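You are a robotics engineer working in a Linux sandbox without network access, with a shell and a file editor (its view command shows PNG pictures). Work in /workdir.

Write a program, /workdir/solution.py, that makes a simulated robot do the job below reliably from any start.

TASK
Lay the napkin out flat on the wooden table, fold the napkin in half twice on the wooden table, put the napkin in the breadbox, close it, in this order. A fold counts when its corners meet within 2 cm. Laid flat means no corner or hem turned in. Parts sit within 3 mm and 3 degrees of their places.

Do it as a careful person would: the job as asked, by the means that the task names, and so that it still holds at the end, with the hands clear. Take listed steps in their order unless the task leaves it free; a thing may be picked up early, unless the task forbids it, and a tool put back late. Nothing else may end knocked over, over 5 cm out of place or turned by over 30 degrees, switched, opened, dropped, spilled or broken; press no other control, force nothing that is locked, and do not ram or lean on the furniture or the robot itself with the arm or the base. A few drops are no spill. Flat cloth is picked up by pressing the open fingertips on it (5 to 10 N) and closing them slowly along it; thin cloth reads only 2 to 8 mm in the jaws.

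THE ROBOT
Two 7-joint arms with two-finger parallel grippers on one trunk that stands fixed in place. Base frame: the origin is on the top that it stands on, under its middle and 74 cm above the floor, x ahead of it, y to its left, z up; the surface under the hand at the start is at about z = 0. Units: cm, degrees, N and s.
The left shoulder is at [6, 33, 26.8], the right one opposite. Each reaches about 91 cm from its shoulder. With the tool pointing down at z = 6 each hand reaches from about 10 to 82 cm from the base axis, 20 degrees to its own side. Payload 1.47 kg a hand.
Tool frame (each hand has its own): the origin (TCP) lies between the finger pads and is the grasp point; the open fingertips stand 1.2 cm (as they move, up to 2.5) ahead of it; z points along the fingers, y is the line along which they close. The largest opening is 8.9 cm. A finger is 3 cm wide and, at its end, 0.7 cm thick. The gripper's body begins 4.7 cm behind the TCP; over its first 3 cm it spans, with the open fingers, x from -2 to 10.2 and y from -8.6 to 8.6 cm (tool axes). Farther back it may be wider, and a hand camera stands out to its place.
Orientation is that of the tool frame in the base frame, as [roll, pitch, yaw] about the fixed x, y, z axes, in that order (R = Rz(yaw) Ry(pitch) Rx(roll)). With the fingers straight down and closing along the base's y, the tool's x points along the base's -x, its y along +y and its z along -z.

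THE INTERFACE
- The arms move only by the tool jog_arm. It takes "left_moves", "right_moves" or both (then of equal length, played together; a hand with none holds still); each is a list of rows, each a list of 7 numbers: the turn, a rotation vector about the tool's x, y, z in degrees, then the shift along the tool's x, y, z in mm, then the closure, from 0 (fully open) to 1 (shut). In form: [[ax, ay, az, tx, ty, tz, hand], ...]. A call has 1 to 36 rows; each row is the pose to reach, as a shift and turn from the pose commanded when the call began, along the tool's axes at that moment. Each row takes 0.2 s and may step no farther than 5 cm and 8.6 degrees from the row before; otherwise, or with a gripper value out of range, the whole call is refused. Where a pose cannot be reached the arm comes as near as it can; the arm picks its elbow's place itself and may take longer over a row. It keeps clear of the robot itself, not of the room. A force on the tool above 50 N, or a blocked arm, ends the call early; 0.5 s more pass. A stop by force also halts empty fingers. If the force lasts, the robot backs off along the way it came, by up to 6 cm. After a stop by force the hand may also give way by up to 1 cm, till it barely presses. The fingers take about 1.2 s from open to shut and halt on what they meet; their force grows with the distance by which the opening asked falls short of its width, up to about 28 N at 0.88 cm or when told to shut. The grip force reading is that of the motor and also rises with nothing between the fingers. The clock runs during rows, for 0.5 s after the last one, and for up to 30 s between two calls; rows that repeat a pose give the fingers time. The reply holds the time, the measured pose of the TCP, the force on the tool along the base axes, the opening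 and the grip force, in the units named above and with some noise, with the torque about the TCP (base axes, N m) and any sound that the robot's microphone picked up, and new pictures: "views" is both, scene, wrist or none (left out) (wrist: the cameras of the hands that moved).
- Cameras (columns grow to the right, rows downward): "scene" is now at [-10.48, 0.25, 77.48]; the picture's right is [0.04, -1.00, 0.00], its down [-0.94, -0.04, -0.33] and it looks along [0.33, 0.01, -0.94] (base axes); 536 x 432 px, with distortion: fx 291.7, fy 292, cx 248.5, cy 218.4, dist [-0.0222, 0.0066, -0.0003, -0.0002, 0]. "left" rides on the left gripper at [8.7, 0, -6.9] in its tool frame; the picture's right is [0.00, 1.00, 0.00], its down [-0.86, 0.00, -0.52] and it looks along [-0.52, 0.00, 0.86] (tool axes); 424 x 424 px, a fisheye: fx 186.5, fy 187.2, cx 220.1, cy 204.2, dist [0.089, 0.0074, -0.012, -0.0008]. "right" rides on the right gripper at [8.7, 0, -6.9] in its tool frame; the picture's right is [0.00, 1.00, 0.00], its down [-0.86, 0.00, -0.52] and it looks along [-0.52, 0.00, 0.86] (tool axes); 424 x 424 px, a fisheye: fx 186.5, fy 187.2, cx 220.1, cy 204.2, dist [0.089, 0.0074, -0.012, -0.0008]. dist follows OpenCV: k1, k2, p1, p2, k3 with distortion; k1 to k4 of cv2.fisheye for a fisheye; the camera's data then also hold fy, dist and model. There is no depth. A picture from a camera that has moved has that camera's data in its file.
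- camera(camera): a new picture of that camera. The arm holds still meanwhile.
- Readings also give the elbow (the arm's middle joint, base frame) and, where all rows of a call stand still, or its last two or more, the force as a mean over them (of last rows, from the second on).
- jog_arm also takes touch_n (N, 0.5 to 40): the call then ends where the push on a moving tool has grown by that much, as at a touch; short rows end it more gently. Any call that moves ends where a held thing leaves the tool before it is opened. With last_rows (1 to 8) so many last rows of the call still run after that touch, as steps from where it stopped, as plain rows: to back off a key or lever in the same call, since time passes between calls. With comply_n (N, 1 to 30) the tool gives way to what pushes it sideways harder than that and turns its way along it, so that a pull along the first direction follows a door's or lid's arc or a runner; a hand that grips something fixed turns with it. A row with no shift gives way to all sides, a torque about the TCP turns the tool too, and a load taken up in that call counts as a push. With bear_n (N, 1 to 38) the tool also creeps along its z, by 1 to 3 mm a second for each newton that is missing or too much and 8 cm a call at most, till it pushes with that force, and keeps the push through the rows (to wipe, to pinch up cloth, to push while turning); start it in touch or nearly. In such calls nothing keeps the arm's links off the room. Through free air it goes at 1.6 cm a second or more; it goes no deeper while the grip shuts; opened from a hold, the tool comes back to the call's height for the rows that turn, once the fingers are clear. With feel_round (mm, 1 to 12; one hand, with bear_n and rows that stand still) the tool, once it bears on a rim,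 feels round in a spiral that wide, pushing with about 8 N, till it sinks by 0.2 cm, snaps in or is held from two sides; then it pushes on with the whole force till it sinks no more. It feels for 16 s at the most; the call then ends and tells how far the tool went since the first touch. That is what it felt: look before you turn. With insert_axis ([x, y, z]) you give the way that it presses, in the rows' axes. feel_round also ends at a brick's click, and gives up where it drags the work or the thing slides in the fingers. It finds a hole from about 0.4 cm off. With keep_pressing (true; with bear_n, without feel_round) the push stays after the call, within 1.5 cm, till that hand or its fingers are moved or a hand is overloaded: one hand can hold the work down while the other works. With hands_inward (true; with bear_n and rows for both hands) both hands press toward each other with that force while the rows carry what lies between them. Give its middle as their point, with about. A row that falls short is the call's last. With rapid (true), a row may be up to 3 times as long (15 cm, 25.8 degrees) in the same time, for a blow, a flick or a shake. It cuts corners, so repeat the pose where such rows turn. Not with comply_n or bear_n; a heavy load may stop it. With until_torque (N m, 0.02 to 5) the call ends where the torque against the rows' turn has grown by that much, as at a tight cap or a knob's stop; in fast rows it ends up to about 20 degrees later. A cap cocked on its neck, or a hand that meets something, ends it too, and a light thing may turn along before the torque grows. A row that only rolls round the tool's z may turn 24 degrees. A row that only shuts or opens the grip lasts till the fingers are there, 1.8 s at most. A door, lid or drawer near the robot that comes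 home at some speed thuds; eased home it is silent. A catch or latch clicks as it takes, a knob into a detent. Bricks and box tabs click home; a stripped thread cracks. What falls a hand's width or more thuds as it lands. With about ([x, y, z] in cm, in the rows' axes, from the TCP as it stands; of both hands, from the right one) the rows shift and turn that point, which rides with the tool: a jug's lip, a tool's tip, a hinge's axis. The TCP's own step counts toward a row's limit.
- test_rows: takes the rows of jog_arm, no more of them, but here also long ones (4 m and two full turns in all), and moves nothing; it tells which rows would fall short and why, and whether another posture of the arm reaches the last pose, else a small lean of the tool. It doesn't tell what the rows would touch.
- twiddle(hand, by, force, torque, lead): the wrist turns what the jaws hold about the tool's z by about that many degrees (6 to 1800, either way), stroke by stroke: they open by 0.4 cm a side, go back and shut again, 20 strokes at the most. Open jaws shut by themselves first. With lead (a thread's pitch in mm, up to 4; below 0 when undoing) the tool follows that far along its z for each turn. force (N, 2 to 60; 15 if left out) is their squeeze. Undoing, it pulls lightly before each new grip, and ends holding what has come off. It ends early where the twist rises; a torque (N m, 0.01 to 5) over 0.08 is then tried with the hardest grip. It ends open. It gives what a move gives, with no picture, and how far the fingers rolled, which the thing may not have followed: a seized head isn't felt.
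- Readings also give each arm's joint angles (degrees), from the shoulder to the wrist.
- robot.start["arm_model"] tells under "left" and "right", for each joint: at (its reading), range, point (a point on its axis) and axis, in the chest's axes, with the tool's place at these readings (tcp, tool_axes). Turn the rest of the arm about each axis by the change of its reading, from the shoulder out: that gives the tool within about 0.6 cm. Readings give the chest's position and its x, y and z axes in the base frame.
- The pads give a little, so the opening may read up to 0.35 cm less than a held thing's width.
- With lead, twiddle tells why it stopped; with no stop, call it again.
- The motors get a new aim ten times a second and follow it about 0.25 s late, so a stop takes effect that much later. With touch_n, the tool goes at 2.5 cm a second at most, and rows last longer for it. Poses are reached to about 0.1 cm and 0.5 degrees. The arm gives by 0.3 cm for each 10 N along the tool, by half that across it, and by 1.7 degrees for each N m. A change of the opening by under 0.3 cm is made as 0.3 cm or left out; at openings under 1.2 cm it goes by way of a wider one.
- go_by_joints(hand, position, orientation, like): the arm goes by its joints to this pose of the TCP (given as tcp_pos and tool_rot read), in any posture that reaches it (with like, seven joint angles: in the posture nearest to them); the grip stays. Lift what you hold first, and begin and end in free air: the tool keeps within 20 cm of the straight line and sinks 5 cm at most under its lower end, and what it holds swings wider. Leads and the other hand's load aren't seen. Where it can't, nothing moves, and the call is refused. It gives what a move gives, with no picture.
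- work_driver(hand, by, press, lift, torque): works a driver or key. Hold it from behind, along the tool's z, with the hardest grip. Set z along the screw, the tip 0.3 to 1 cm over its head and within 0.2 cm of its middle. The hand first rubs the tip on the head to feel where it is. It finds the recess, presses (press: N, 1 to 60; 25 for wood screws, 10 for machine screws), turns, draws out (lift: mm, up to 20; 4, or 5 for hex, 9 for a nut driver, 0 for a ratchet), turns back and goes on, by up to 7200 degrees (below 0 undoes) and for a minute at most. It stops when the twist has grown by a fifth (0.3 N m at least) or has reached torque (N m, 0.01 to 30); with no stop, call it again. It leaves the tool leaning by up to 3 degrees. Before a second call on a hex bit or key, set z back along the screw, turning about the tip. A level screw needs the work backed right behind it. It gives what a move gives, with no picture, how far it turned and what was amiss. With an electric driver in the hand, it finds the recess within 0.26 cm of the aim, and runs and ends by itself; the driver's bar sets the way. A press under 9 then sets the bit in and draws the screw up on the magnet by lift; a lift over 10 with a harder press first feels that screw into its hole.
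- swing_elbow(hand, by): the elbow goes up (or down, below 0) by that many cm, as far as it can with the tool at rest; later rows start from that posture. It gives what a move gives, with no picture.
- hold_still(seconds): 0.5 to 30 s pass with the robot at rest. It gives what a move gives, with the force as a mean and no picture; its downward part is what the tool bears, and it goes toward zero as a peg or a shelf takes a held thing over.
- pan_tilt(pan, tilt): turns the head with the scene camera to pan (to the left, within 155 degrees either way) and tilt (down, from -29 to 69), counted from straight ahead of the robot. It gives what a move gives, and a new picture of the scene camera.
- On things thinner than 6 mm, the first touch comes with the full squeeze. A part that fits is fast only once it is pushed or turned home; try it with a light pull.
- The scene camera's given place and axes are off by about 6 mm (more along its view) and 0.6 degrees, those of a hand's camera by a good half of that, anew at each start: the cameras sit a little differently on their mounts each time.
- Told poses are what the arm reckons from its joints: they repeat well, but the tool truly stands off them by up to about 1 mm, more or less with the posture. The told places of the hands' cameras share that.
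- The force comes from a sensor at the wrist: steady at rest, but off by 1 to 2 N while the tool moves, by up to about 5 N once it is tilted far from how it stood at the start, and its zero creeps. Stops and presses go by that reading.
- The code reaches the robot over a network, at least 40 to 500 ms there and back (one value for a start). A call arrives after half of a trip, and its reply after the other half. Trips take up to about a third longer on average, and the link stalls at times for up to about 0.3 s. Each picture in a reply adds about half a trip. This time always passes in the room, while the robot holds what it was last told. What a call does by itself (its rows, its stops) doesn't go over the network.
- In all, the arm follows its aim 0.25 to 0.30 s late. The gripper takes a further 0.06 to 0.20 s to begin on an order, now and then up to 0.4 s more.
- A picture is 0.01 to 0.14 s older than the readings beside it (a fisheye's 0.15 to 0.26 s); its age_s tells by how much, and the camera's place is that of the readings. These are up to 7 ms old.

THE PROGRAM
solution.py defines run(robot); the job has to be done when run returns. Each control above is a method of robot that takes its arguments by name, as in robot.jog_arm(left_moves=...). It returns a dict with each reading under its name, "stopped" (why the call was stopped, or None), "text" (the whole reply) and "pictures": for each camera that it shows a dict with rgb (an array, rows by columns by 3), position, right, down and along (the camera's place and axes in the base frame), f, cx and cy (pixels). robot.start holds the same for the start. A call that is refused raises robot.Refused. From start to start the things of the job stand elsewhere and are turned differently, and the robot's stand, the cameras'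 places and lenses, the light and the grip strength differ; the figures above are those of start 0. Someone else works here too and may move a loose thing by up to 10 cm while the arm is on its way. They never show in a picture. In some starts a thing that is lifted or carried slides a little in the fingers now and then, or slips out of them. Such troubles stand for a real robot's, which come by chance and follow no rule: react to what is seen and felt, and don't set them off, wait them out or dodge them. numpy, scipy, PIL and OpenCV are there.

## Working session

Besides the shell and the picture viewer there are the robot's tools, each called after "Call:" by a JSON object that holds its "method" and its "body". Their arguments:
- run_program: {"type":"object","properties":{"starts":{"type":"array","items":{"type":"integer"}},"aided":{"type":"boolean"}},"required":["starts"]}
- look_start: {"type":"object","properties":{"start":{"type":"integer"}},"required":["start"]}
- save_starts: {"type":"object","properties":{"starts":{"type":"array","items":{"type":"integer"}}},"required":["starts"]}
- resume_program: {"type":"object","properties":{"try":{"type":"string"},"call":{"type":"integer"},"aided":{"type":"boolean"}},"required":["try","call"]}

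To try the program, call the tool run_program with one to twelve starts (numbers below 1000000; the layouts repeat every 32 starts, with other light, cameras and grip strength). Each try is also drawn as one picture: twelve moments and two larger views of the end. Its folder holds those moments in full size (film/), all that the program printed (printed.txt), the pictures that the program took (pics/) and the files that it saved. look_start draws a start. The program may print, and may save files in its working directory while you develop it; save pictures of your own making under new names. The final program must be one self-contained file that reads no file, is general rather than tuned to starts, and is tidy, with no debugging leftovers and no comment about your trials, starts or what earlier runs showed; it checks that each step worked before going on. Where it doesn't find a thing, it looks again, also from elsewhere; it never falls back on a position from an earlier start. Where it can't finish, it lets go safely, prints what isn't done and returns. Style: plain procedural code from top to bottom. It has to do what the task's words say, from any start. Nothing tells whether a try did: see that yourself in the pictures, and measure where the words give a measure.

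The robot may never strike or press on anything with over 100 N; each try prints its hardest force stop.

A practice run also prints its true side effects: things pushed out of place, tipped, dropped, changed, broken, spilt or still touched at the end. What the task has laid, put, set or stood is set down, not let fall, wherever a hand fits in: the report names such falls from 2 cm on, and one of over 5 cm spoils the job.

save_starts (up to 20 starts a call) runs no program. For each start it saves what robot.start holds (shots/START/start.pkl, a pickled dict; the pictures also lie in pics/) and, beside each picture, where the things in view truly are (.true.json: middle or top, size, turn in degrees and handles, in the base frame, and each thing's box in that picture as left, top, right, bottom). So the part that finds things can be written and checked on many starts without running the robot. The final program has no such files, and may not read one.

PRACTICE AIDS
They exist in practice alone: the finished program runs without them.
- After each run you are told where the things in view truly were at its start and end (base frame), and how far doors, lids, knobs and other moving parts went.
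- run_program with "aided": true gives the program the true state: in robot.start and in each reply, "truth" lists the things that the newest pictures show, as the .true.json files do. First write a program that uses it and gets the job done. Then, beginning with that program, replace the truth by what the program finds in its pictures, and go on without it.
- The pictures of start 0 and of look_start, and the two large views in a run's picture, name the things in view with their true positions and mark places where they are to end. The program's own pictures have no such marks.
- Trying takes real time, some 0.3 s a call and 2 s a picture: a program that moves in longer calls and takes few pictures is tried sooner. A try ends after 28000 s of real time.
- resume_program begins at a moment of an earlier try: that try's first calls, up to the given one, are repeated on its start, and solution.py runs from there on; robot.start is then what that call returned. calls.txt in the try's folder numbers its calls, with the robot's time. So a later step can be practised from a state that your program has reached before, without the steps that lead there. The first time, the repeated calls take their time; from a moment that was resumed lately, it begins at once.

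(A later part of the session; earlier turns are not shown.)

```bash
cat /tmp/bl.py; cd /workdir; grep -E "^->|==|DONE|rect|close|TROUBLE|spots" runs/048_start28/log.txt | cut -c1-250 | tail -60
```

```text
exec(open('/workdir/dev/tools.py').read())
import glob
for f in sorted(glob.glob('runs/04[5-8]*/k*_c[-0-9]*.pkl')):
    d=pickle.load(open(f,'rb')); S.update(d['S']); q=d['hands']['left']; out=q[3]
    k=np.array(d['truth']['napkin']['own_corners'])
    if d['truth']['napkin']['lies_open']<0.9: continue
    v=top_view(d['pic'],0.1); rim=outline(cloth_mask(v))
    c=q[:2]+8*unit(out); i=np.argmin(np.linalg.norm(k[:,:2]-c,axis=1))
    for _ in range(2):
        b=corner_near(rim,c,out,8); c=c if b is None else b
    near=rim[np.linalg.norm(rim-c,axis=1)<7]
    a=near@unit(out); t=near@unit(out+90)
    w=[np.ptp(t[a>a.max()-dd]) for dd in (0.4,0.7,1.0,1.5)]
    print(f[5:-4].ljust(26),i,'z',k[i,2],'true short %.2f'%((c-k[i,:2])@unit(out)),'short %.2f'%(c@unit(out)-a.max()),'w',np.round(w,1))
   rect {45: [23.9, 68.6], 135: [9.8, 65.7], -135: [13.9, 46.7], -45: [27.9, 50.5]} yaw 13 sides [14.4 19.4 14.5 18.6] short [2.  1.5 0.8 1.8] area 252 dent 2.8
-> drape [25.7 50.6] -56
   rect {45: [44.1, 27.4], 135: [17.1, 6.3], -135: [22.0, -1.2], -45: [48.7, 17.3]} yaw 35 sides [34.2  9.  32.5 11.1] short [ 5.6  0.6  1.6 -0. ] area 308 dent 4.0
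-> drape [49.2 20.1] 28
   TROUBLE: a pinch came up empty
   rect {45: [43.5, 26.5], 135: [17.1, 6.6], -135: [21.8, -1.2], -45: [47.8, 16.0]} yaw 33 sides [33.1  9.1 31.2 11.3] short [5.2 0.7 1.8 0.2] area 304 dent 3.9
-> drape [48.1 19.4] 30
   rect {45: [53.0, 29.1], 135: [15.6, 9.3], -135: [23.4, -5.4], -45: [58.4, 14.2]} yaw 28 sides [42.3 16.7 40.1 15.8] short [ 6.4  3.9  7.7 -0.3] area 394 dent 6.0
-> spread 1.04 -1 {'right': (array([18.5584952 ,  4.67335864]), -166.1622183462509), 'left': (array([45.75365684, 25.48456036]), 79.15189045406933)}
   TROUBLE: a pinch came up empty
   rect {45: [53.2, 28.9], 135: [20.3, 7.7], -135: [24.0, -5.0], -45: [58.5, 14.3]} yaw 28 sides [39.2 13.2 39.5 15.5] short [ 6.6 -0.5  7.3 -0.4] area 390 dent 6.2
-> spread 1.03 -1 {'right': (array([19.30772665,  4.94786513]), -163.2457514145591), 'left': (array([45.29793128, 23.90536374]), 79.14924567690181)}
   rect {45: [50.9, 43.1], 135: [25.5, 42.2], -135: [25.1, 12.3], -45: [48.8, 10.5]} yaw -1 sides [25.4 29.9 23.8 32.7] short [ 0.3  0.8 -1.1  0.5] area 785 dent 0.9
-> spread 1.18 1 {'right': (array([47.55270823,  9.76363615]), 297.8409463332855), 'left': (array([50.34306015, 43.5782039 ]), 53.7106033567226)}
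   rect {45: [56.5, 41.6], 135: [24.9, 41.5], -135: [24.9, 8.0], -45: [58.7, 7.9]} yaw 1 sides [31.5 33.5 33.8 33.8] short [-0.3  0.4  2.2  0.2] area 1095 dent 1.8
-> open [-135] {'left': (array([26.00976374,  9.16113256]), -139.41200732716314), 'right': (array([58.69368027,  7.88657657]), -39.41200732716314)}
   rect {45: [55.3, 44.8], 135: [22.1, 42.5], -135: [23.8, 8.6], -45: [57.7, 10.7]} yaw 3 sides [33.3 33.9 34.  34.2] short [0.1 0.9 0.1 0.1] area 1144 dent 0.9
   close {135: [22.4, 42.1], 45: [55.4, 44.3], -45: [57.8, 10.6], -135: [24.2, 8.4]} short [ 0.5   0.27  0.04 -0.08] diag [47.31 46.87]
DONE 1
   spots {'left': array([38.9745115 , 41.52792748]), 'right': array([40.88748523, 11.21617026])} 93.6
  == Ap call 153 w 0.78 0.78 k0 [25.  42.7  0.7] rel0 [[0.3, -33.8, -0.6], [30.5, -33.0, -0.5], [28.9, 1.0, -0.4]] top 1.4 max 45.0
  == Ah call 155 w 0.22 0.18 k0 [60.3 36.   1.9] rel0 [[1.5, -33.2, -1.1], [2.0, -34.8, 0.4], [1.7, -0.9, 0.3]] top 17.9 max 34.9
  == Ad call 157 w 0.22 0.18 k0 [56.6 36.6  0.1] rel0 [[1.1, -34.1, 0.0], [-0.4, -35.4, 0.4], [-0.1, -1.3, 0.4]] top 2.1 max 35.4
   rect {45: [56.9, 36.7], 135: [40.1, 36.3], -135: [40.6, 1.7], -45: [57.7, 1.7]} yaw 1 sides [16.8 34.6 17.  35. ] short [ 0.5 -0.1  1.   1.2] area 588 dent 1.1
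DONE 2
   spots {'left': array([55.59026604, 19.1496495 ]), 'right': array([42.08249625, 19.03482394])} 0.5
  == Bg call 175 w 8.77 8.7 k0 [56.8 35.1  0.1] rel0 [[0.8, -31.5, 0.0], [-0.7, -32.8, 0.3], [-0.6, -1.2, 0.4]] top 2.6 max 32.8
  == Bp call 177 w 0.3 0.67 k0 [57.  31.4  0.1] rel0 [[1.0, -24.3, 0.0], [-0.3, -24.9, 0.2], [-0.5, -1.1, 0.4]] top 4.8 max 24.9
  == Bh call 179 w 0.3 0.22 k0 [51.2 25.6  0.9] rel0 [[1.3, -2.0, -0.2], [-0.2, -2.9, -0.2], [-0.1, 0.3, 1.9]] top 18.0 max 3.8
  == Bd call 181 w 0.3 0.22 k0 [50.4 20.2  0.1] rel0 [[1.3, -2.2, 0.0], [0.0, -3.3, 0.0], [0.1, -1.3, 0.8]] top 5.3 max 3.3
   rect {45: [49.1, 20.4], 135: [31.2, 16.2], -135: [35.4, 0.5], -45: [52.6, 3.9]} yaw 13 sides [18.3 16.2 17.6 16.9] short [0.9 0.5 1.1 0.8] area 290 dent 0.9
DONE 3
  == Cp call 200 w 0.41 0.0 k0 [48.1 20.1  0.1] rel0 [[1.6, -2.0, 0.0], [0.5, -3.2, 0.0], [0.2, -1.3, 0.8]] top 2.9 max 3.2
   TROUBLE: the folded napkin's edge was missed
   rect {45: [49.4, 20.8], 135: [31.8, 17.4], -135: [34.9, 1.8], -45: [52.1, 4.0]} yaw 10 sides [17.9 15.9 17.4 17. ] short [0.9 1.2 1.8 0.6] area 277 dent 1.4
DONE 3
  == Cp call 215 w 0.44 0.0 k0 [48.7 20.3  0.1] rel0 [[1.4, -2.1, 0.0], [0.3, -3.1, 0.1], [0.3, -1.4, 0.8]] top 2.9 max 3.1
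   TROUBLE: the folded napkin's edge was missed
   rect {45: [49.1, 21.7], 135: [31.6, 17.9], -135: [34.8, 2.5], -45: [52.1, 5.0]} yaw 11 sides [17.9 15.8 17.5 17. ] short [0.8 1.3 2.1 0.8] area 277 dent 1.5
DONE 3
  == Cp call 230 w 0.41 0.0 k0 [48.2 21.2  0.1] rel0 [[1.5, -2.0, 0.0], [0.3, -3.1, 0.1], [0.5, -1.4, 0.8]] top 2.9 max 3.1
   TROUBLE: the folded napkin's edge was missed
   rect {45: [48.6, 22.5], 135: [31.1, 18.4], -135: [34.7, 3.1], -45: [51.9, 5.9]} yaw 12 sides [17.9 15.8 17.4 16.9] short [0.8 1.4 2.1 0.8] area 275 dent 1.7
DONE 3
  == Cp call 245 w 0.44 0.0 k0 [47.9 22.   0.1] rel0 [[1.5, -2.0, 0.0], [0.4, -3.1, 0.1], [0.7, -1.6, 0.8]] top 2.9 max 3.1
   TROUBLE: the folded napkin's edge was missed
   rect {45: [48.5, 23.2], 135: [31.0, 19.3], -135: [34.3, 3.9], -45: [51.5, 6.4]} yaw 11 sides [17.9 15.8 17.4 17. ] short [0.8 1.4 2.1 0.7] area 276 dent 1.7
DONE 3
  == Cp call 260 w 0.18 0.0 k0 [47.6 22.7  0.1] rel0 [[1.5, -1.9, 0.0], [0.4, -3.0, 0.1], [1.0, -1.7, 0.8]] top 2.9 max 3.0
   TROUBLE: the folded napkin's edge was missed
   rect {45: [48.2, 24.0], 135: [30.8, 20.1], -135: [34.0, 4.7], -45: [51.4, 7.1]} yaw 11 sides [17.8 15.7 17.5 17.2] short [0.8 1.4 2.3 0.8] area 276 dent 1.7
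DONE 3
  == Cp call 275 w 0.22 0.0 k0 [47.4 23.6  0.1] rel0 [[1.4, -1.9, 0.0], [0.3, -3.0, 0.1], [0.9, -1.7, 0.8]] top 2.9 max 3.0
   TROUBLE: the folded napkin's edge was missed
   rect {45: [47.8, 24.9], 135: [30.4, 20.7], -135: [34.0, 5.4], -45: [51.3, 8.2]} yaw 13 sides [17.9 15.7 17.5 17.1] short [0.8 1.5 2.3 0.8] area 276 dent 1.9
DONE 3
  == Cp call 290 w 0.33 0.0 k0 [47.2 24.4  0.1] rel0 [[1.4, -1.9, 0.0], [0.3, -3.1, 0.1], [0.9, -1.7, 0.7]] top 2.9 max 3.1
   TROUBLE: the folded napkin's edge was missed
   rect {45: [47.7, 25.6], 135: [30.3, 21.6], -135: [33.4, 6.5], -45: [50.9, 8.8]} yaw 11 sides [17.9 15.4 17.7 17.1] short [0.9 1.5 2.3 0.7] area 274 dent 1.9
DONE 0
```

```bash
cd /workdir; ls runs/048_start28/*.pkl | tail -40; cat dev/raw.py; cat dev/mock6.py; cat dev/mock2.py
```

```text
runs/048_start28/k009_zone.pkl
runs/048_start28/k012_lid.pkl
runs/048_start28/k022_u01.pkl
runs/048_start28/k036_u02.pkl
runs/048_start28/k048_u03.pkl
runs/048_start28/k061_u04.pkl
runs/048_start28/k078_u05.pkl
runs/048_start28/k096_u06.pkl
runs/048_start28/k112_u07.pkl
runs/048_start28/k129_u08.pkl
runs/048_start28/k131_c138.pkl
runs/048_start28/k138_c138.pkl
runs/048_start28/k140_c48.pkl
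runs/048_start28/k142_c-42.pkl
runs/048_start28/k144_c-132.pkl
runs/048_start28/k153_Ap.pkl
runs/048_start28/k155_Ah.pkl
runs/048_start28/k157_Ad.pkl
runs/048_start28/k163_Aend.pkl
runs/048_start28/k175_Bg.pkl
runs/048_start28/k177_Bp.pkl
runs/048_start28/k179_Bh.pkl
runs/048_start28/k181_Bd.pkl
runs/048_start28/k188_Bend.pkl
runs/048_start28/k190_c45.pkl
runs/048_start28/k192_c135.pkl
runs/048_start28/k200_Cp.pkl
runs/048_start28/k207_again.pkl
runs/048_start28/k215_Cp.pkl
runs/048_start28/k222_again.pkl
runs/048_start28/k230_Cp.pkl
runs/048_start28/k237_again.pkl
runs/048_start28/k245_Cp.pkl
runs/048_start28/k252_again.pkl
runs/048_start28/k260_Cp.pkl
runs/048_start28/k267_again.pkl
runs/048_start28/k275_Cp.pkl
runs/048_start28/k282_again.pkl
runs/048_start28/k290_Cp.pkl
runs/048_start28/k297_again.pkl
exec(open('/workdir/dev/tools.py').read())
import sys
# raw.py out cols crop(x0,y0,x1,y1) scale files...
out,cols,crop,scale=sys.argv[1],int(sys.argv[2]),[int(a) for a in sys.argv[3].split(',')],float(sys.argv[4])
ims=[]
for f in sys.argv[5:]:
    d=pickle.load(open(f,'rb')); im=d['pic']['rgb'][crop[1]:crop[3],crop[0]:crop[2]]
    im=cv2.resize(im,None,fx=scale,fy=scale,interpolation=cv2.INTER_CUBIC)
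    t=(d['truth'] or {}).get('napkin')
    if t:
        u,v,ok=project(d['pic'],t['own_corners'])
        for a,b in zip(u,v): cv2.circle(im,(int((a-crop[0])*scale),int((b-crop[1])*scale)),4,(0,0,255),1)
    cv2.putText(im,f.split('/')[-2].split('_')[-1]+' '+f.split('/')[-1][:-4],(3,14),0,0.5,(0,255,255),1); ims.append(im)
save(out,grid(ims,cols))
exec(open('/workdir/dev/mock2.py').read().split("if __name__")[0])
log=print
import glob
d=L('047_start0/k*_lid.pkl'); m.pic=d['pic']; S.update(edge=54.3,box=np.array([38.3,-14,0.]),lid=np.array([39.3,66.,0]))
rise(); park_right(); print(measure('lid'))
m.pic=L('047_start0/k*_box.pkl')['pic']; print(measure('box'))
m.pic=L('017_start0/k*_held.pkl')['pic']
go('left',P([39,58],4.1,0),1)
print(seat_lid(4.1)); set_lid_beside(4.1); leave_lid()
for f in sorted(glob.glob('/workdir/runs/017_start0/k*_lid.pkl'))[-1:]:
    m.pic=pickle.load(open(f,'rb'))['pic']; S['lid']=np.array([38.3,-14,0.]); print(measure('lid'))
src=open('/workdir/dev/mock.py').read().split("S['rounds'],S['used']")[0].replace("r<23 or r>77","r<19 or r>75")
exec(src)
S.update(mount={h:np.zeros(3) for h in HANDS},rounds=7,used=[],out={})
def table(xe,by,ly=68):
    S.update(edge=xe,box=np.array([xe-16,by,0.]),lid=np.array([xe-15,ly,0.])); print('=======',xe,by,middle())
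def square(c,yaw=0,a=16.8,b=16.8):
    R=np.array([unit(yaw),unit(yaw+90)]).T
    return {'corners':{o:np.array(c)+R@(np.sign(unit(o))*[a,b]) for o in (45,135,-135,-45)},'yaw':yaw,'short':{o:0.4 for o in (45,135,-135,-45)}}
show=lambda tag,*hs: print('  ',tag,*[(S[h].round(0).tolist(),round(m.tw[h])) for h in hs])
find_again=lambda tag,t,o:t
folded=lambda *a:(rise(),park_right())
if __name__=='__main__':
  for xe,by in ((54.3,-14),(59.3,-9)):
    table(xe,by)
    for way,sk in ((0,{"left": 68, "right": 45}),(180,{"left": 45, "right": 68})):
        take_side(square(middle()),way,sk); spread(sk); unpinch(HANDS)
    fold_once(square(middle()))
    fold_again(square([xe-21,by+12+15.4],0,16.8,8.4))
```

```bash
cd /workdir; ls runs/048_start1/*.pkl | tail -22; python dev/raw.py /tmp/a.png 3 40,20,400,340 1.4 runs/048_start28/k175_Bg.pkl runs/048_start28/k181_Bd.pkl runs/048_start28/k188_Bend.pkl runs/048_start28/k200_Cp.pkl runs/048_start1/k*_Bd.pkl runs/048_start1/k*_Bend.pkl; grep -E "^->|==|DONE|rect|close|TROUBLE|spots" runs/048_start1/log.txt | cut -c1-250 | tail -24
```

```text
runs/048_start1/k125_c-135.pkl
runs/048_start1/k141_u07.pkl
runs/048_start1/k143_c136.pkl
runs/048_start1/k150_c136.pkl
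runs/048_start1/k152_c46.pkl
runs/048_start1/k154_c-44.pkl
runs/048_start1/k156_c-134.pkl
runs/048_start1/k164_Ap.pkl
runs/048_start1/k166_Ah.pkl
runs/048_start1/k168_Ad.pkl
runs/048_start1/k174_Aend.pkl
runs/048_start1/k186_Bg.pkl
runs/048_start1/k188_Bp.pkl
runs/048_start1/k190_Bh.pkl
runs/048_start1/k192_Bd.pkl
runs/048_start1/k199_Bend.pkl
runs/048_start1/k201_c45.pkl
runs/048_start1/k203_c135.pkl
runs/048_start1/k214_again.pkl
runs/048_start1/k216_u09.pkl
runs/048_start1/k227_u10.pkl
runs/048_start1/k239_again.pkl
DONE 1
   spots {'left': array([40.55242529, 39.92386057]), 'right': array([41.5240656 ,  9.54823378])} 91.8
  == Ap call 164 w 0.2 0.24 k0 [56.   7.9  0.1] rel0 [[-0.3, 34.2, 0.0], [-29.5, 33.8, 0.5], [-28.6, -0.6, 0.0]] top 1.8 max 44.9
  == Ah call 166 w 0.2 0.24 k0 [61.8 -0.3  2.7] rel0 [[-1.2, 33.2, -1.1], [-2.5, 33.8, -0.9], [-0.4, 0.2, 0.0]] top 18.4 max 33.9
  == Ad call 168 w 0.2 0.24 k0 [56.7 -0.2  0.1] rel0 [[1.4, 34.0, 0.0], [0.1, 34.8, 0.0], [-0.4, 0.2, 0.0]] top 2.4 max 34.8
   rect {45: [58.1, 34.6], 135: [41.0, 34.6], -135: [41.1, 0.4], -45: [57.4, -0.0]} yaw 0 sides [17.1 34.2 16.2 34.6] short [0.6 0.2 0.2 0.5] area 573 dent 0.6
DONE 2
   spots {'left': array([56.05218121, 17.27734898]), 'right': array([42.78321139, 17.46094641])} -0.8
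  == Bg call 186 w 8.93 8.72 k0 [56.3  1.1  0.1] rel0 [[1.5, 31.6, 0.0], [0.5, 32.2, 0.0], [-0.5, 0.3, 0.0]] top 2.8 max 32.2
  == Bp call 188 w 1.24 0.77 k0 [56.7  4.7  0.1] rel0 [[1.5, 24.3, 0.0], [0.6, 25.0, 0.0], [-0.6, 0.3, 0.0]] top 4.3 max 25.0
  == Bh call 190 w 1.24 0.27 k0 [50.1 22.4  0.4] rel0 [[0.9, 0.8, 1.3], [-0.3, 0.6, 0.0], [-1.0, 0.1, -0.1]] top 17.5 max 2.5
  == Bd call 192 w 1.24 0.27 k0 [50.  19.3  0.3] rel0 [[0.3, 0.3, -0.2], [-0.4, 1.0, -0.2], [-1.3, 0.5, -0.1]] top 5.1 max 1.6
   rect {45: [47.3, 19.4], 135: [29.6, 14.9], -135: [34.3, -1.9], -45: [51.8, 2.9]} yaw 15 sides [18.2 17.4 18.2 17.1] short [0.8 0.2 0.6 0. ] area 313 dent 0.7
DONE 3
   TROUBLE: a hand could not get down to the napkin
   rect {45: [47.1, 19.5], 135: [29.9, 14.9], -135: [34.6, -2.1], -45: [51.8, 2.8]} yaw 15 sides [17.8 17.7 17.9 17.3] short [0.9 0.7 0.5 0.1] area 308 dent 0.7
DONE 0
   rect {45: [47.3, 19.4], 135: [30.1, 15.0], -135: [34.7, -2.1], -45: [51.9, 2.7]} yaw 15 sides [17.8 17.7 17.8 17.3] short [0.9 0.7 0.5 0. ] area 308 dent 0.7
-> drape [51.7  2.5] -32
   rect {45: [42.5, 15.8], 135: [26.7, 22.0], -135: [18.4, 4.0], -45: [35.6, -1.2]} yaw -21 sides [17.  19.8 18.  18.3] short [ 0.6  1.9 -0.6  1.7] area 322 dent 1.8
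-> drape [42.  15.4] 24
   TROUBLE: the napkin would not lie flat
   rect {45: [50.0, 18.6], 135: [17.4, 13.6], -135: [19.0, 0.8], -45: [51.9, 7.4]} yaw 10 sides [33.  12.9 33.6 11.4] short [-0.3  1.6  1.4 -0.2] area 365 dent 3.6
DONE 0
```

View /tmp/a.png

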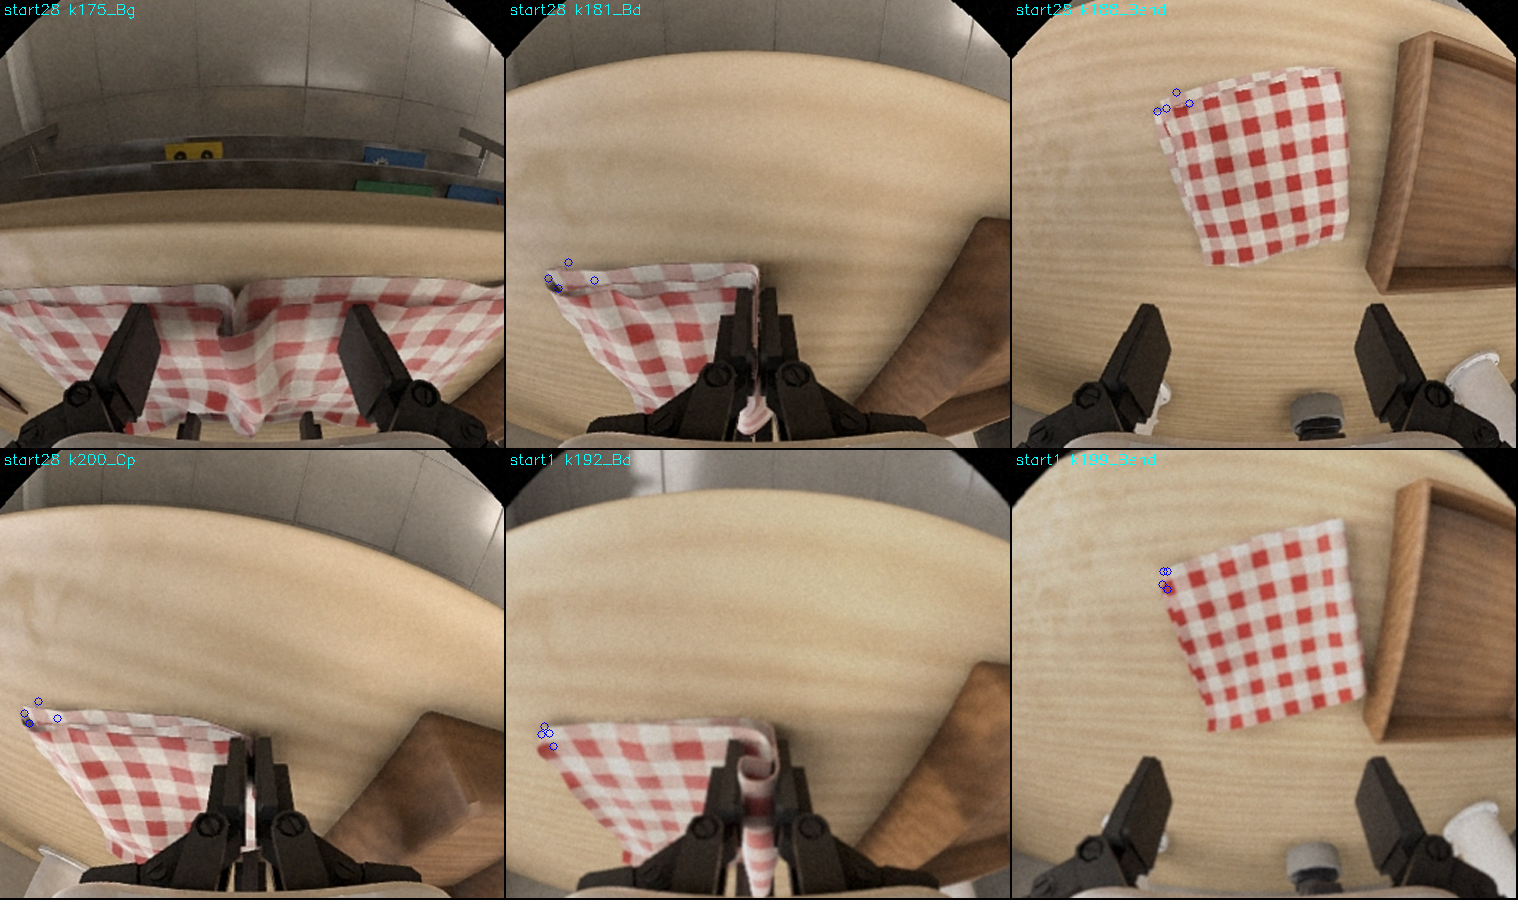

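```bash
cd /workdir; grep -E "^->|==|DONE|rect|close|TROUBLE|spots|napkin" runs/047_start0/log.txt | cut -c1-250 | tail -32; cat dev/mock.py; cat dev/mock5.py
```

```text
   TROUBLE: the left hand can't get to [ 31. -11.  11.]
     napkin [[44.8, -7.1, 1.2], [45.2, -4.8, 0.6], [47.9, -3.0, 1.5], [45.1, -8.8, 1.0]] 0.25 5.8 apart [1.7 2.4 3.4 4.  5.1 6.5]
   rect {45: [49.2, -6.7], 135: [28.8, -7.8], -135: [28.8, -21.5], -45: [48.8, -21.1]} yaw 0 sides [20.4 13.7 20.  14.4] short [0.5 0.5 1.  1.1] area 280 dent 1.9
-> drape [28.7 -8.7] 136
   TROUBLE: the left hand can't get to [ 31. -11.  11.]
     napkin [[44.8, -7.1, 1.2], [45.2, -4.8, 0.6], [47.9, -3.0, 1.5], [45.1, -8.8, 1.0]] 0.25 5.8 apart [1.7 2.4 3.4 4.  5.1 6.5]
   rect {45: [49.2, -6.4], 135: [28.7, -7.8], -135: [28.8, -21.3], -45: [48.3, -21.8]} yaw 0 sides [20.5 13.6 19.5 15.4] short [0.8 0.5 1.  1.4] area 284 dent 1.5
-> drape [ 46.6 -21.5] -46
     napkin [[45.0, -7.3, 1.3], [45.3, -4.8, 0.6], [48.2, -3.3, 0.7], [45.3, -9.0, 1.0]] 0.23 5.7 apart [1.8 2.6 3.3 4.2 5.2 6.4]
   TROUBLE: the napkin was lost or a hand was stopped
     napkin [[48.5, -15.6, 0.7], [47.5, -13.6, 0.7], [49.4, -12.4, 0.7], [46.3, -18.7, 0.8]] 0.16 7.9 apart [2.2 2.2 3.3 3.8 5.2 7. ]
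   rect {45: [51.2, -8.4], 135: [39.3, -5.0], -135: [32.9, -28.4], -45: [43.1, -31.3]} yaw -16 sides [12.4 24.2 10.6 24.3] short [2.2 1.1 1.8 1.7] area 247 dent 3.9
-> drape [38.5 -6.8] 129
   TROUBLE: a hand could not get down to the napkin
     napkin [[48.5, -15.6, 0.7], [47.5, -13.6, 0.7], [49.4, -12.4, 0.7], [46.3, -18.7, 0.8]] 0.16 7.9 apart [2.2 2.2 3.3 3.8 5.2 7. ]
   rect {45: [51.2, -8.4], 135: [39.3, -5.0], -135: [32.7, -28.6], -45: [42.8, -31.7]} yaw -16 sides [12.4 24.5 10.6 24.7] short [1.7 1.3 1.9 1.8] area 251 dent 4.1
-> drape [38.3 -7.3] 133
   TROUBLE: a hand could not get down to the napkin
     napkin [[48.5, -15.6, 0.7], [47.5, -13.6, 0.7], [49.4, -12.4, 0.7], [46.3, -18.7, 0.8]] 0.16 7.9 apart [2.2 2.2 3.3 3.8 5.2 7. ]
   rect {45: [51.2, -8.4], 135: [39.3, -4.9], -135: [32.7, -28.2], -45: [42.9, -31.2]} yaw -17 sides [12.4 24.2 10.7 24.3] short [1.6 1.3 1.8 1.7] area 249 dent 4.0
-> drape [38.5 -6.7] 128
   TROUBLE: a hand could not get down to the napkin
     napkin [[48.5, -15.6, 0.7], [47.5, -13.6, 0.7], [49.4, -12.4, 0.7], [46.3, -18.7, 0.8]] 0.16 7.9 apart [2.2 2.2 3.3 3.8 5.2 7. ]
   rect {45: [51.2, -8.4], 135: [39.3, -4.9], -135: [32.7, -28.2], -45: [43.0, -31.3]} yaw -16 sides [12.4 24.3 10.8 24.3] short [1.7 1.2 1.9 1.8] area 249 dent 4.2
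-> drape [38.4 -6.8] 130
   TROUBLE: a hand could not get down to the napkin
     napkin [[48.5, -15.6, 0.7], [47.5, -13.6, 0.7], [49.4, -12.4, 0.7], [46.3, -18.7, 0.8]] 0.16 7.9 apart [2.2 2.2 3.3 3.8 5.2 7. ]
   rect {45: [51.2, -8.2], 135: [39.3, -4.9], -135: [32.9, -28.2], -45: [43.1, -31.1]} yaw -16 sides [12.3 24.1 10.6 24.3] short [1.9 1.2 1.8 1.8] area 246 dent 4.0
-> drape [38.6 -6.7] 128
   TROUBLE: a hand could not get down to the napkin
   TROUBLE: the napkin would not lie flat
     napkin [[48.5, -15.6, 0.7], [47.5, -13.6, 0.7], [49.4, -12.4, 0.7], [46.3, -18.7, 0.8]] 0.16 7.9 apart [2.2 2.2 3.3 3.8 5.2 7. ]
exec(open('/workdir/dev/tools.py').read()); exec(open('/workdir/dev/main.py').read())
log=print; lid_truth=lambda:None; keep=lambda *a:None; nap=lambda:None
class Mock:
    class Refused(Exception): pass
    def __init__(s):
        s.p={'left':np.array([34.3,43.6,34.]),'right':np.array([38.5,7,33.])}; s.R={h:np.diag([-1.,1,-1]) for h in HANDS}; s.w={h:8.88 for h in HANDS}; s.t=0
        s.tw={h:twist(h,s.p[h],179.9) for h in HANDS}; s.pic=None; s.start=s.rep()
    def rep(s):
        r={'time_s':round(s.t,1),'stopped':None,'text':'','pictures':{h:s.pic for h in HANDS}}
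        for h in HANDS:
            r[h+'_tcp_pos']=s.p[h].tolist(); r[h+'_tool_rot']=Rot.from_matrix(s.R[h]).as_euler('xyz',degrees=True).tolist(); r[h+'_grip_width']=max(s.w[h],0.2); r[h+'_grip_force']=0; r[h+'_force']=[0,0,0]; r[h+'_moment']=[0,0,0]
            r[h+'_joint angles']=[0,0,0,0,0,0,s.tw[h]*(1 if h=='left' else -1)]
        return r
    def track(s,h):
        s.tw[h]+=wrap(twist(h,s.p[h],angle(s.R[h][:2,0]))-s.tw[h])
        if abs(s.tw[h])>165: print('  !!twist',h,round(s.tw[h]),s.p[h].round(1))
        r=np.linalg.norm(s.p[h][:2]-BASE[h])
        if r<23 or r>77: print('  !!radius',h,r.round(1),s.p[h].round(1))
    def jog_arm(s,left_moves=None,right_moves=None,**kw):
        for h,rows in (('left',left_moves),('right',right_moves)):
            if rows is None: continue
            assert len(rows)<=36
            if len(rows)==36: print('  (36 rows)')
            p0,R0=s.p[h].copy(),s.R[h].copy()
            for r in rows:
                p=p0+R0@np.array(r[3:6])/10; R=R0@Rot.from_rotvec(r[:3],degrees=True).as_matrix()
                assert np.linalg.norm(p-s.p[h])<=5 and np.degrees(Rot.from_matrix(s.R[h].T@R).magnitude())<=8.6,(h,p,s.p[h],np.degrees(Rot.from_matrix(s.R[h].T@R).magnitude()))
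                assert 0<=r[6]<=1
                s.p[h],s.R[h],s.w[h]=p,R,8.88*(1-r[6]); s.track(h)
            n=len(rows)
        s.t+=0.2*n+0.7
        return s.rep()
    def go_by_joints(s,hand,position,orientation,like):
        s.p[hand]=np.array(position); s.R[hand]=Rot.from_euler('xyz',orientation,degrees=True).as_matrix(); s.tw[hand]=twist(hand,s.p[hand],angle(s.R[hand][:2,0])); s.t+=3
        return s.rep()
    def camera(s,camera): return s.rep()
    def hold_still(s,seconds): return s.rep()
m=Mock(); begin(m)
L=lambda f: pickle.load(open(sorted(glob.glob('/workdir/runs/'+f))[0],'rb'))
m.pic=L('014_start0/k*_zone.pkl')['pic']; S['box']=np.array([38.3,-14,0])
S['rounds'],S['used']=7,[]
print(survey_table())
def rim(f):
    d=L(f); m.pic=d['pic']; tr=d['truth']
    S['box']=np.r_[tr['breadbox']['centre'][:2],0]; S['lid']=np.r_[tr['breadbox lid']['centre'][:2],0]; S['edge']=S['box'][0]+16
    print('=====',f,S['box'],S['lid'])
    return find_napkin('x')
if __name__=='__main__':
    for s in (0,1,5,8):
        sv=rim(f'006_start{s}/k*_heap.pkl'); t=best_tip(sv); print(t); drape(*t)
    sv=rim('006_start8/k*_laid1.pkl'); t=best_tip(sv); print(t); drape(*t)
    for f in ('006_start8/k*_flat.pkl','006_start5/k*_flat.pkl','006_start18/k*_flat.pkl','010_start8/k*_Bflat.pkl'):
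        sv=rim(f); spread(*best_hem(sv))
    r=rectangle(rim('011_start8/k*_Aflat.pkl')['rim']); m.pic=L('012_start8/k*_Bflat.pkl')['pic']
    press_out(r,[-135,45]); r=fold_once(r); r=fold_again(r); r['corners']={45:np.array([45,25.]),135:np.array([28.5,25]),-135:np.array([28.5,8.]),-45:np.array([45,8.])}; stow(r)
exec(open('/workdir/dev/mock2.py').read().split("if __name__")[0])
log=lambda *a: None if 'press' in a[0] or 'hem?' in a[0] or a[0].startswith('  ') else print(*a)
S.update(out={})
for xe,by in ((54.3,-14),(59.3,-9),(59.3,-19),(54.3,-9)):
    table(xe,by); rise(); park_right()
    r=square(middle(),0,17.1,17.1); print(lies_well(r))
    for t in ([-135],[]):
        p=open_hem(r,t); print(p); take(p); spread(-1,SKEW); rise(); park_right()
    for c in (45,135):
        q=square(middle(),0,17.1,17.1); q['corners'][c]=q['corners'][c]-1.5*unit(c); print(square_up(q)); rise(); park_right()
    try: inspect(r)
    except Exception as e: print('insp',repr(e))
    fold_once(r); fold_again(square([xe-12,by+12+19.5],0,8.6,17.1)); stow(square([xe-16,by+12+14],0,8.6,8.6))
```

```bash
cd /workdir; grep -E "==|DONE" runs/047_start0/log.txt | cut -c1-250 | head -20; ls runs/047_start0/*.pkl | head -30;  python dev/raw.py /tmp/a.png 3 40,20,400,340 1.4 runs/047_start0/k*_Bend.pkl runs/047_start0/k*_C*.pkl; cat runs/048_start0/report.txt 2>/dev/null; ls runs/048_start1 | grep -v pkl
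```

```text
  == Ap call 19 w 0.2 0.2 k0 [22.1 14.8  0.1] rel0 [[0.2, 34.4, 0.0], [29.5, 35.1, 0.0], [29.2, 0.9, 0.2]] top 1.5 max 45.9
  == Ah call 21 w 0.2 0.2 k0 [56.3  0.4  1. ] rel0 [[0.6, 33.9, 0.4], [0.6, 34.8, 0.3], [2.0, 0.9, 0.5]] top 18.4 max 34.8
  == Ad call 23 w 0.2 0.2 k0 [52.5  0.4  0.1] rel0 [[0.2, 34.2, 0.0], [0.4, 35.1, 0.0], [0.0, 0.9, 0.1]] top 2.3 max 35.1
  == Bg call 40 w 8.71 8.71 k0 [52.8  1.6  0.1] rel0 [[0.5, 31.8, 0.0], [0.8, 32.6, 0.0], [-0.1, 0.9, 0.1]] top 1.9 max 32.6
  == Bp call 42 w 0.81 0.76 k0 [52.9  5.2  0.1] rel0 [[0.5, 24.8, 0.0], [0.5, 25.4, 0.0], [-0.2, 0.9, 0.1]] top 3.9 max 25.4
  == Bh call 44 w 0.45 0.28 k0 [46.1 23.3  0.4] rel0 [[0.8, 0.8, 0.4], [1.0, 1.2, 0.4], [0.0, -0.7, 1.9]] top 17.1 max 2.6
  == Bd call 46 w 0.48 0.31 k0 [46.2 20.   0.1] rel0 [[1.3, -0.1, 0.0], [1.8, 0.2, 0.0], [0.3, -2.0, 0.0]] top 4.8 max 2.7
  == Cp call 61 w 0.39 0.28 k0 [46.3 19.8  0.1] rel0 [[1.3, -0.1, 0.0], [2.0, 0.0, 0.0], [0.3, -1.9, 0.0]] top 1.9 max 2.5
  == Cr call 63 w 0.2 0.28 k0 [45.1 10.4  0.1] rel0 [[1.3, -0.1, 0.0], [2.0, 0.1, 0.0], [0.5, -1.9, 0.1]] top 7.1 max 2.5
  == Cd call 65 w 0.2 0.25 k0 [45.6 -6.3  0.7] rel0 [[1.1, 0.7, 0.0], [1.6, 0.9, 0.0], [0.6, -1.7, 0.0]] top 2.2 max 2.8
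runs/047_start0/k002_u01.pkl
runs/047_start0/k004_c135.pkl
runs/047_start0/k006_c45.pkl
runs/047_start0/k008_c-45.pkl
runs/047_start0/k010_c-135.pkl
runs/047_start0/k019_Ap.pkl
runs/047_start0/k021_Ah.pkl
runs/047_start0/k023_Ad.pkl
runs/047_start0/k029_Aend.pkl
runs/047_start0/k040_Bg.pkl
runs/047_start0/k042_Bp.pkl
runs/047_start0/k044_Bh.pkl
runs/047_start0/k046_Bd.pkl
runs/047_start0/k053_Bend.pkl
runs/047_start0/k061_Cp.pkl
runs/047_start0/k063_Cr.pkl
runs/047_start0/k065_Cd.pkl
runs/047_start0/k071_Cend.pkl
runs/047_start0/k073_box.pkl
runs/047_start0/k075_lid.pkl
runs/047_start0/k083_last.pkl
runs/047_start0/k085_u02.pkl
runs/047_start0/k092_pl.pkl
runs/047_start0/k100_u03.pkl
runs/047_start0/k105_u04.pkl
runs/047_start0/k110_u05.pkl
runs/047_start0/k116_u06.pkl
runs/047_start0/k121_u07.pkl
runs/047_start0/k129_pl.pkl
runs/047_start0/k141_u08.pkl
calls.txt
film
film.png
log.txt
pics
printed.txt
solution.py
```

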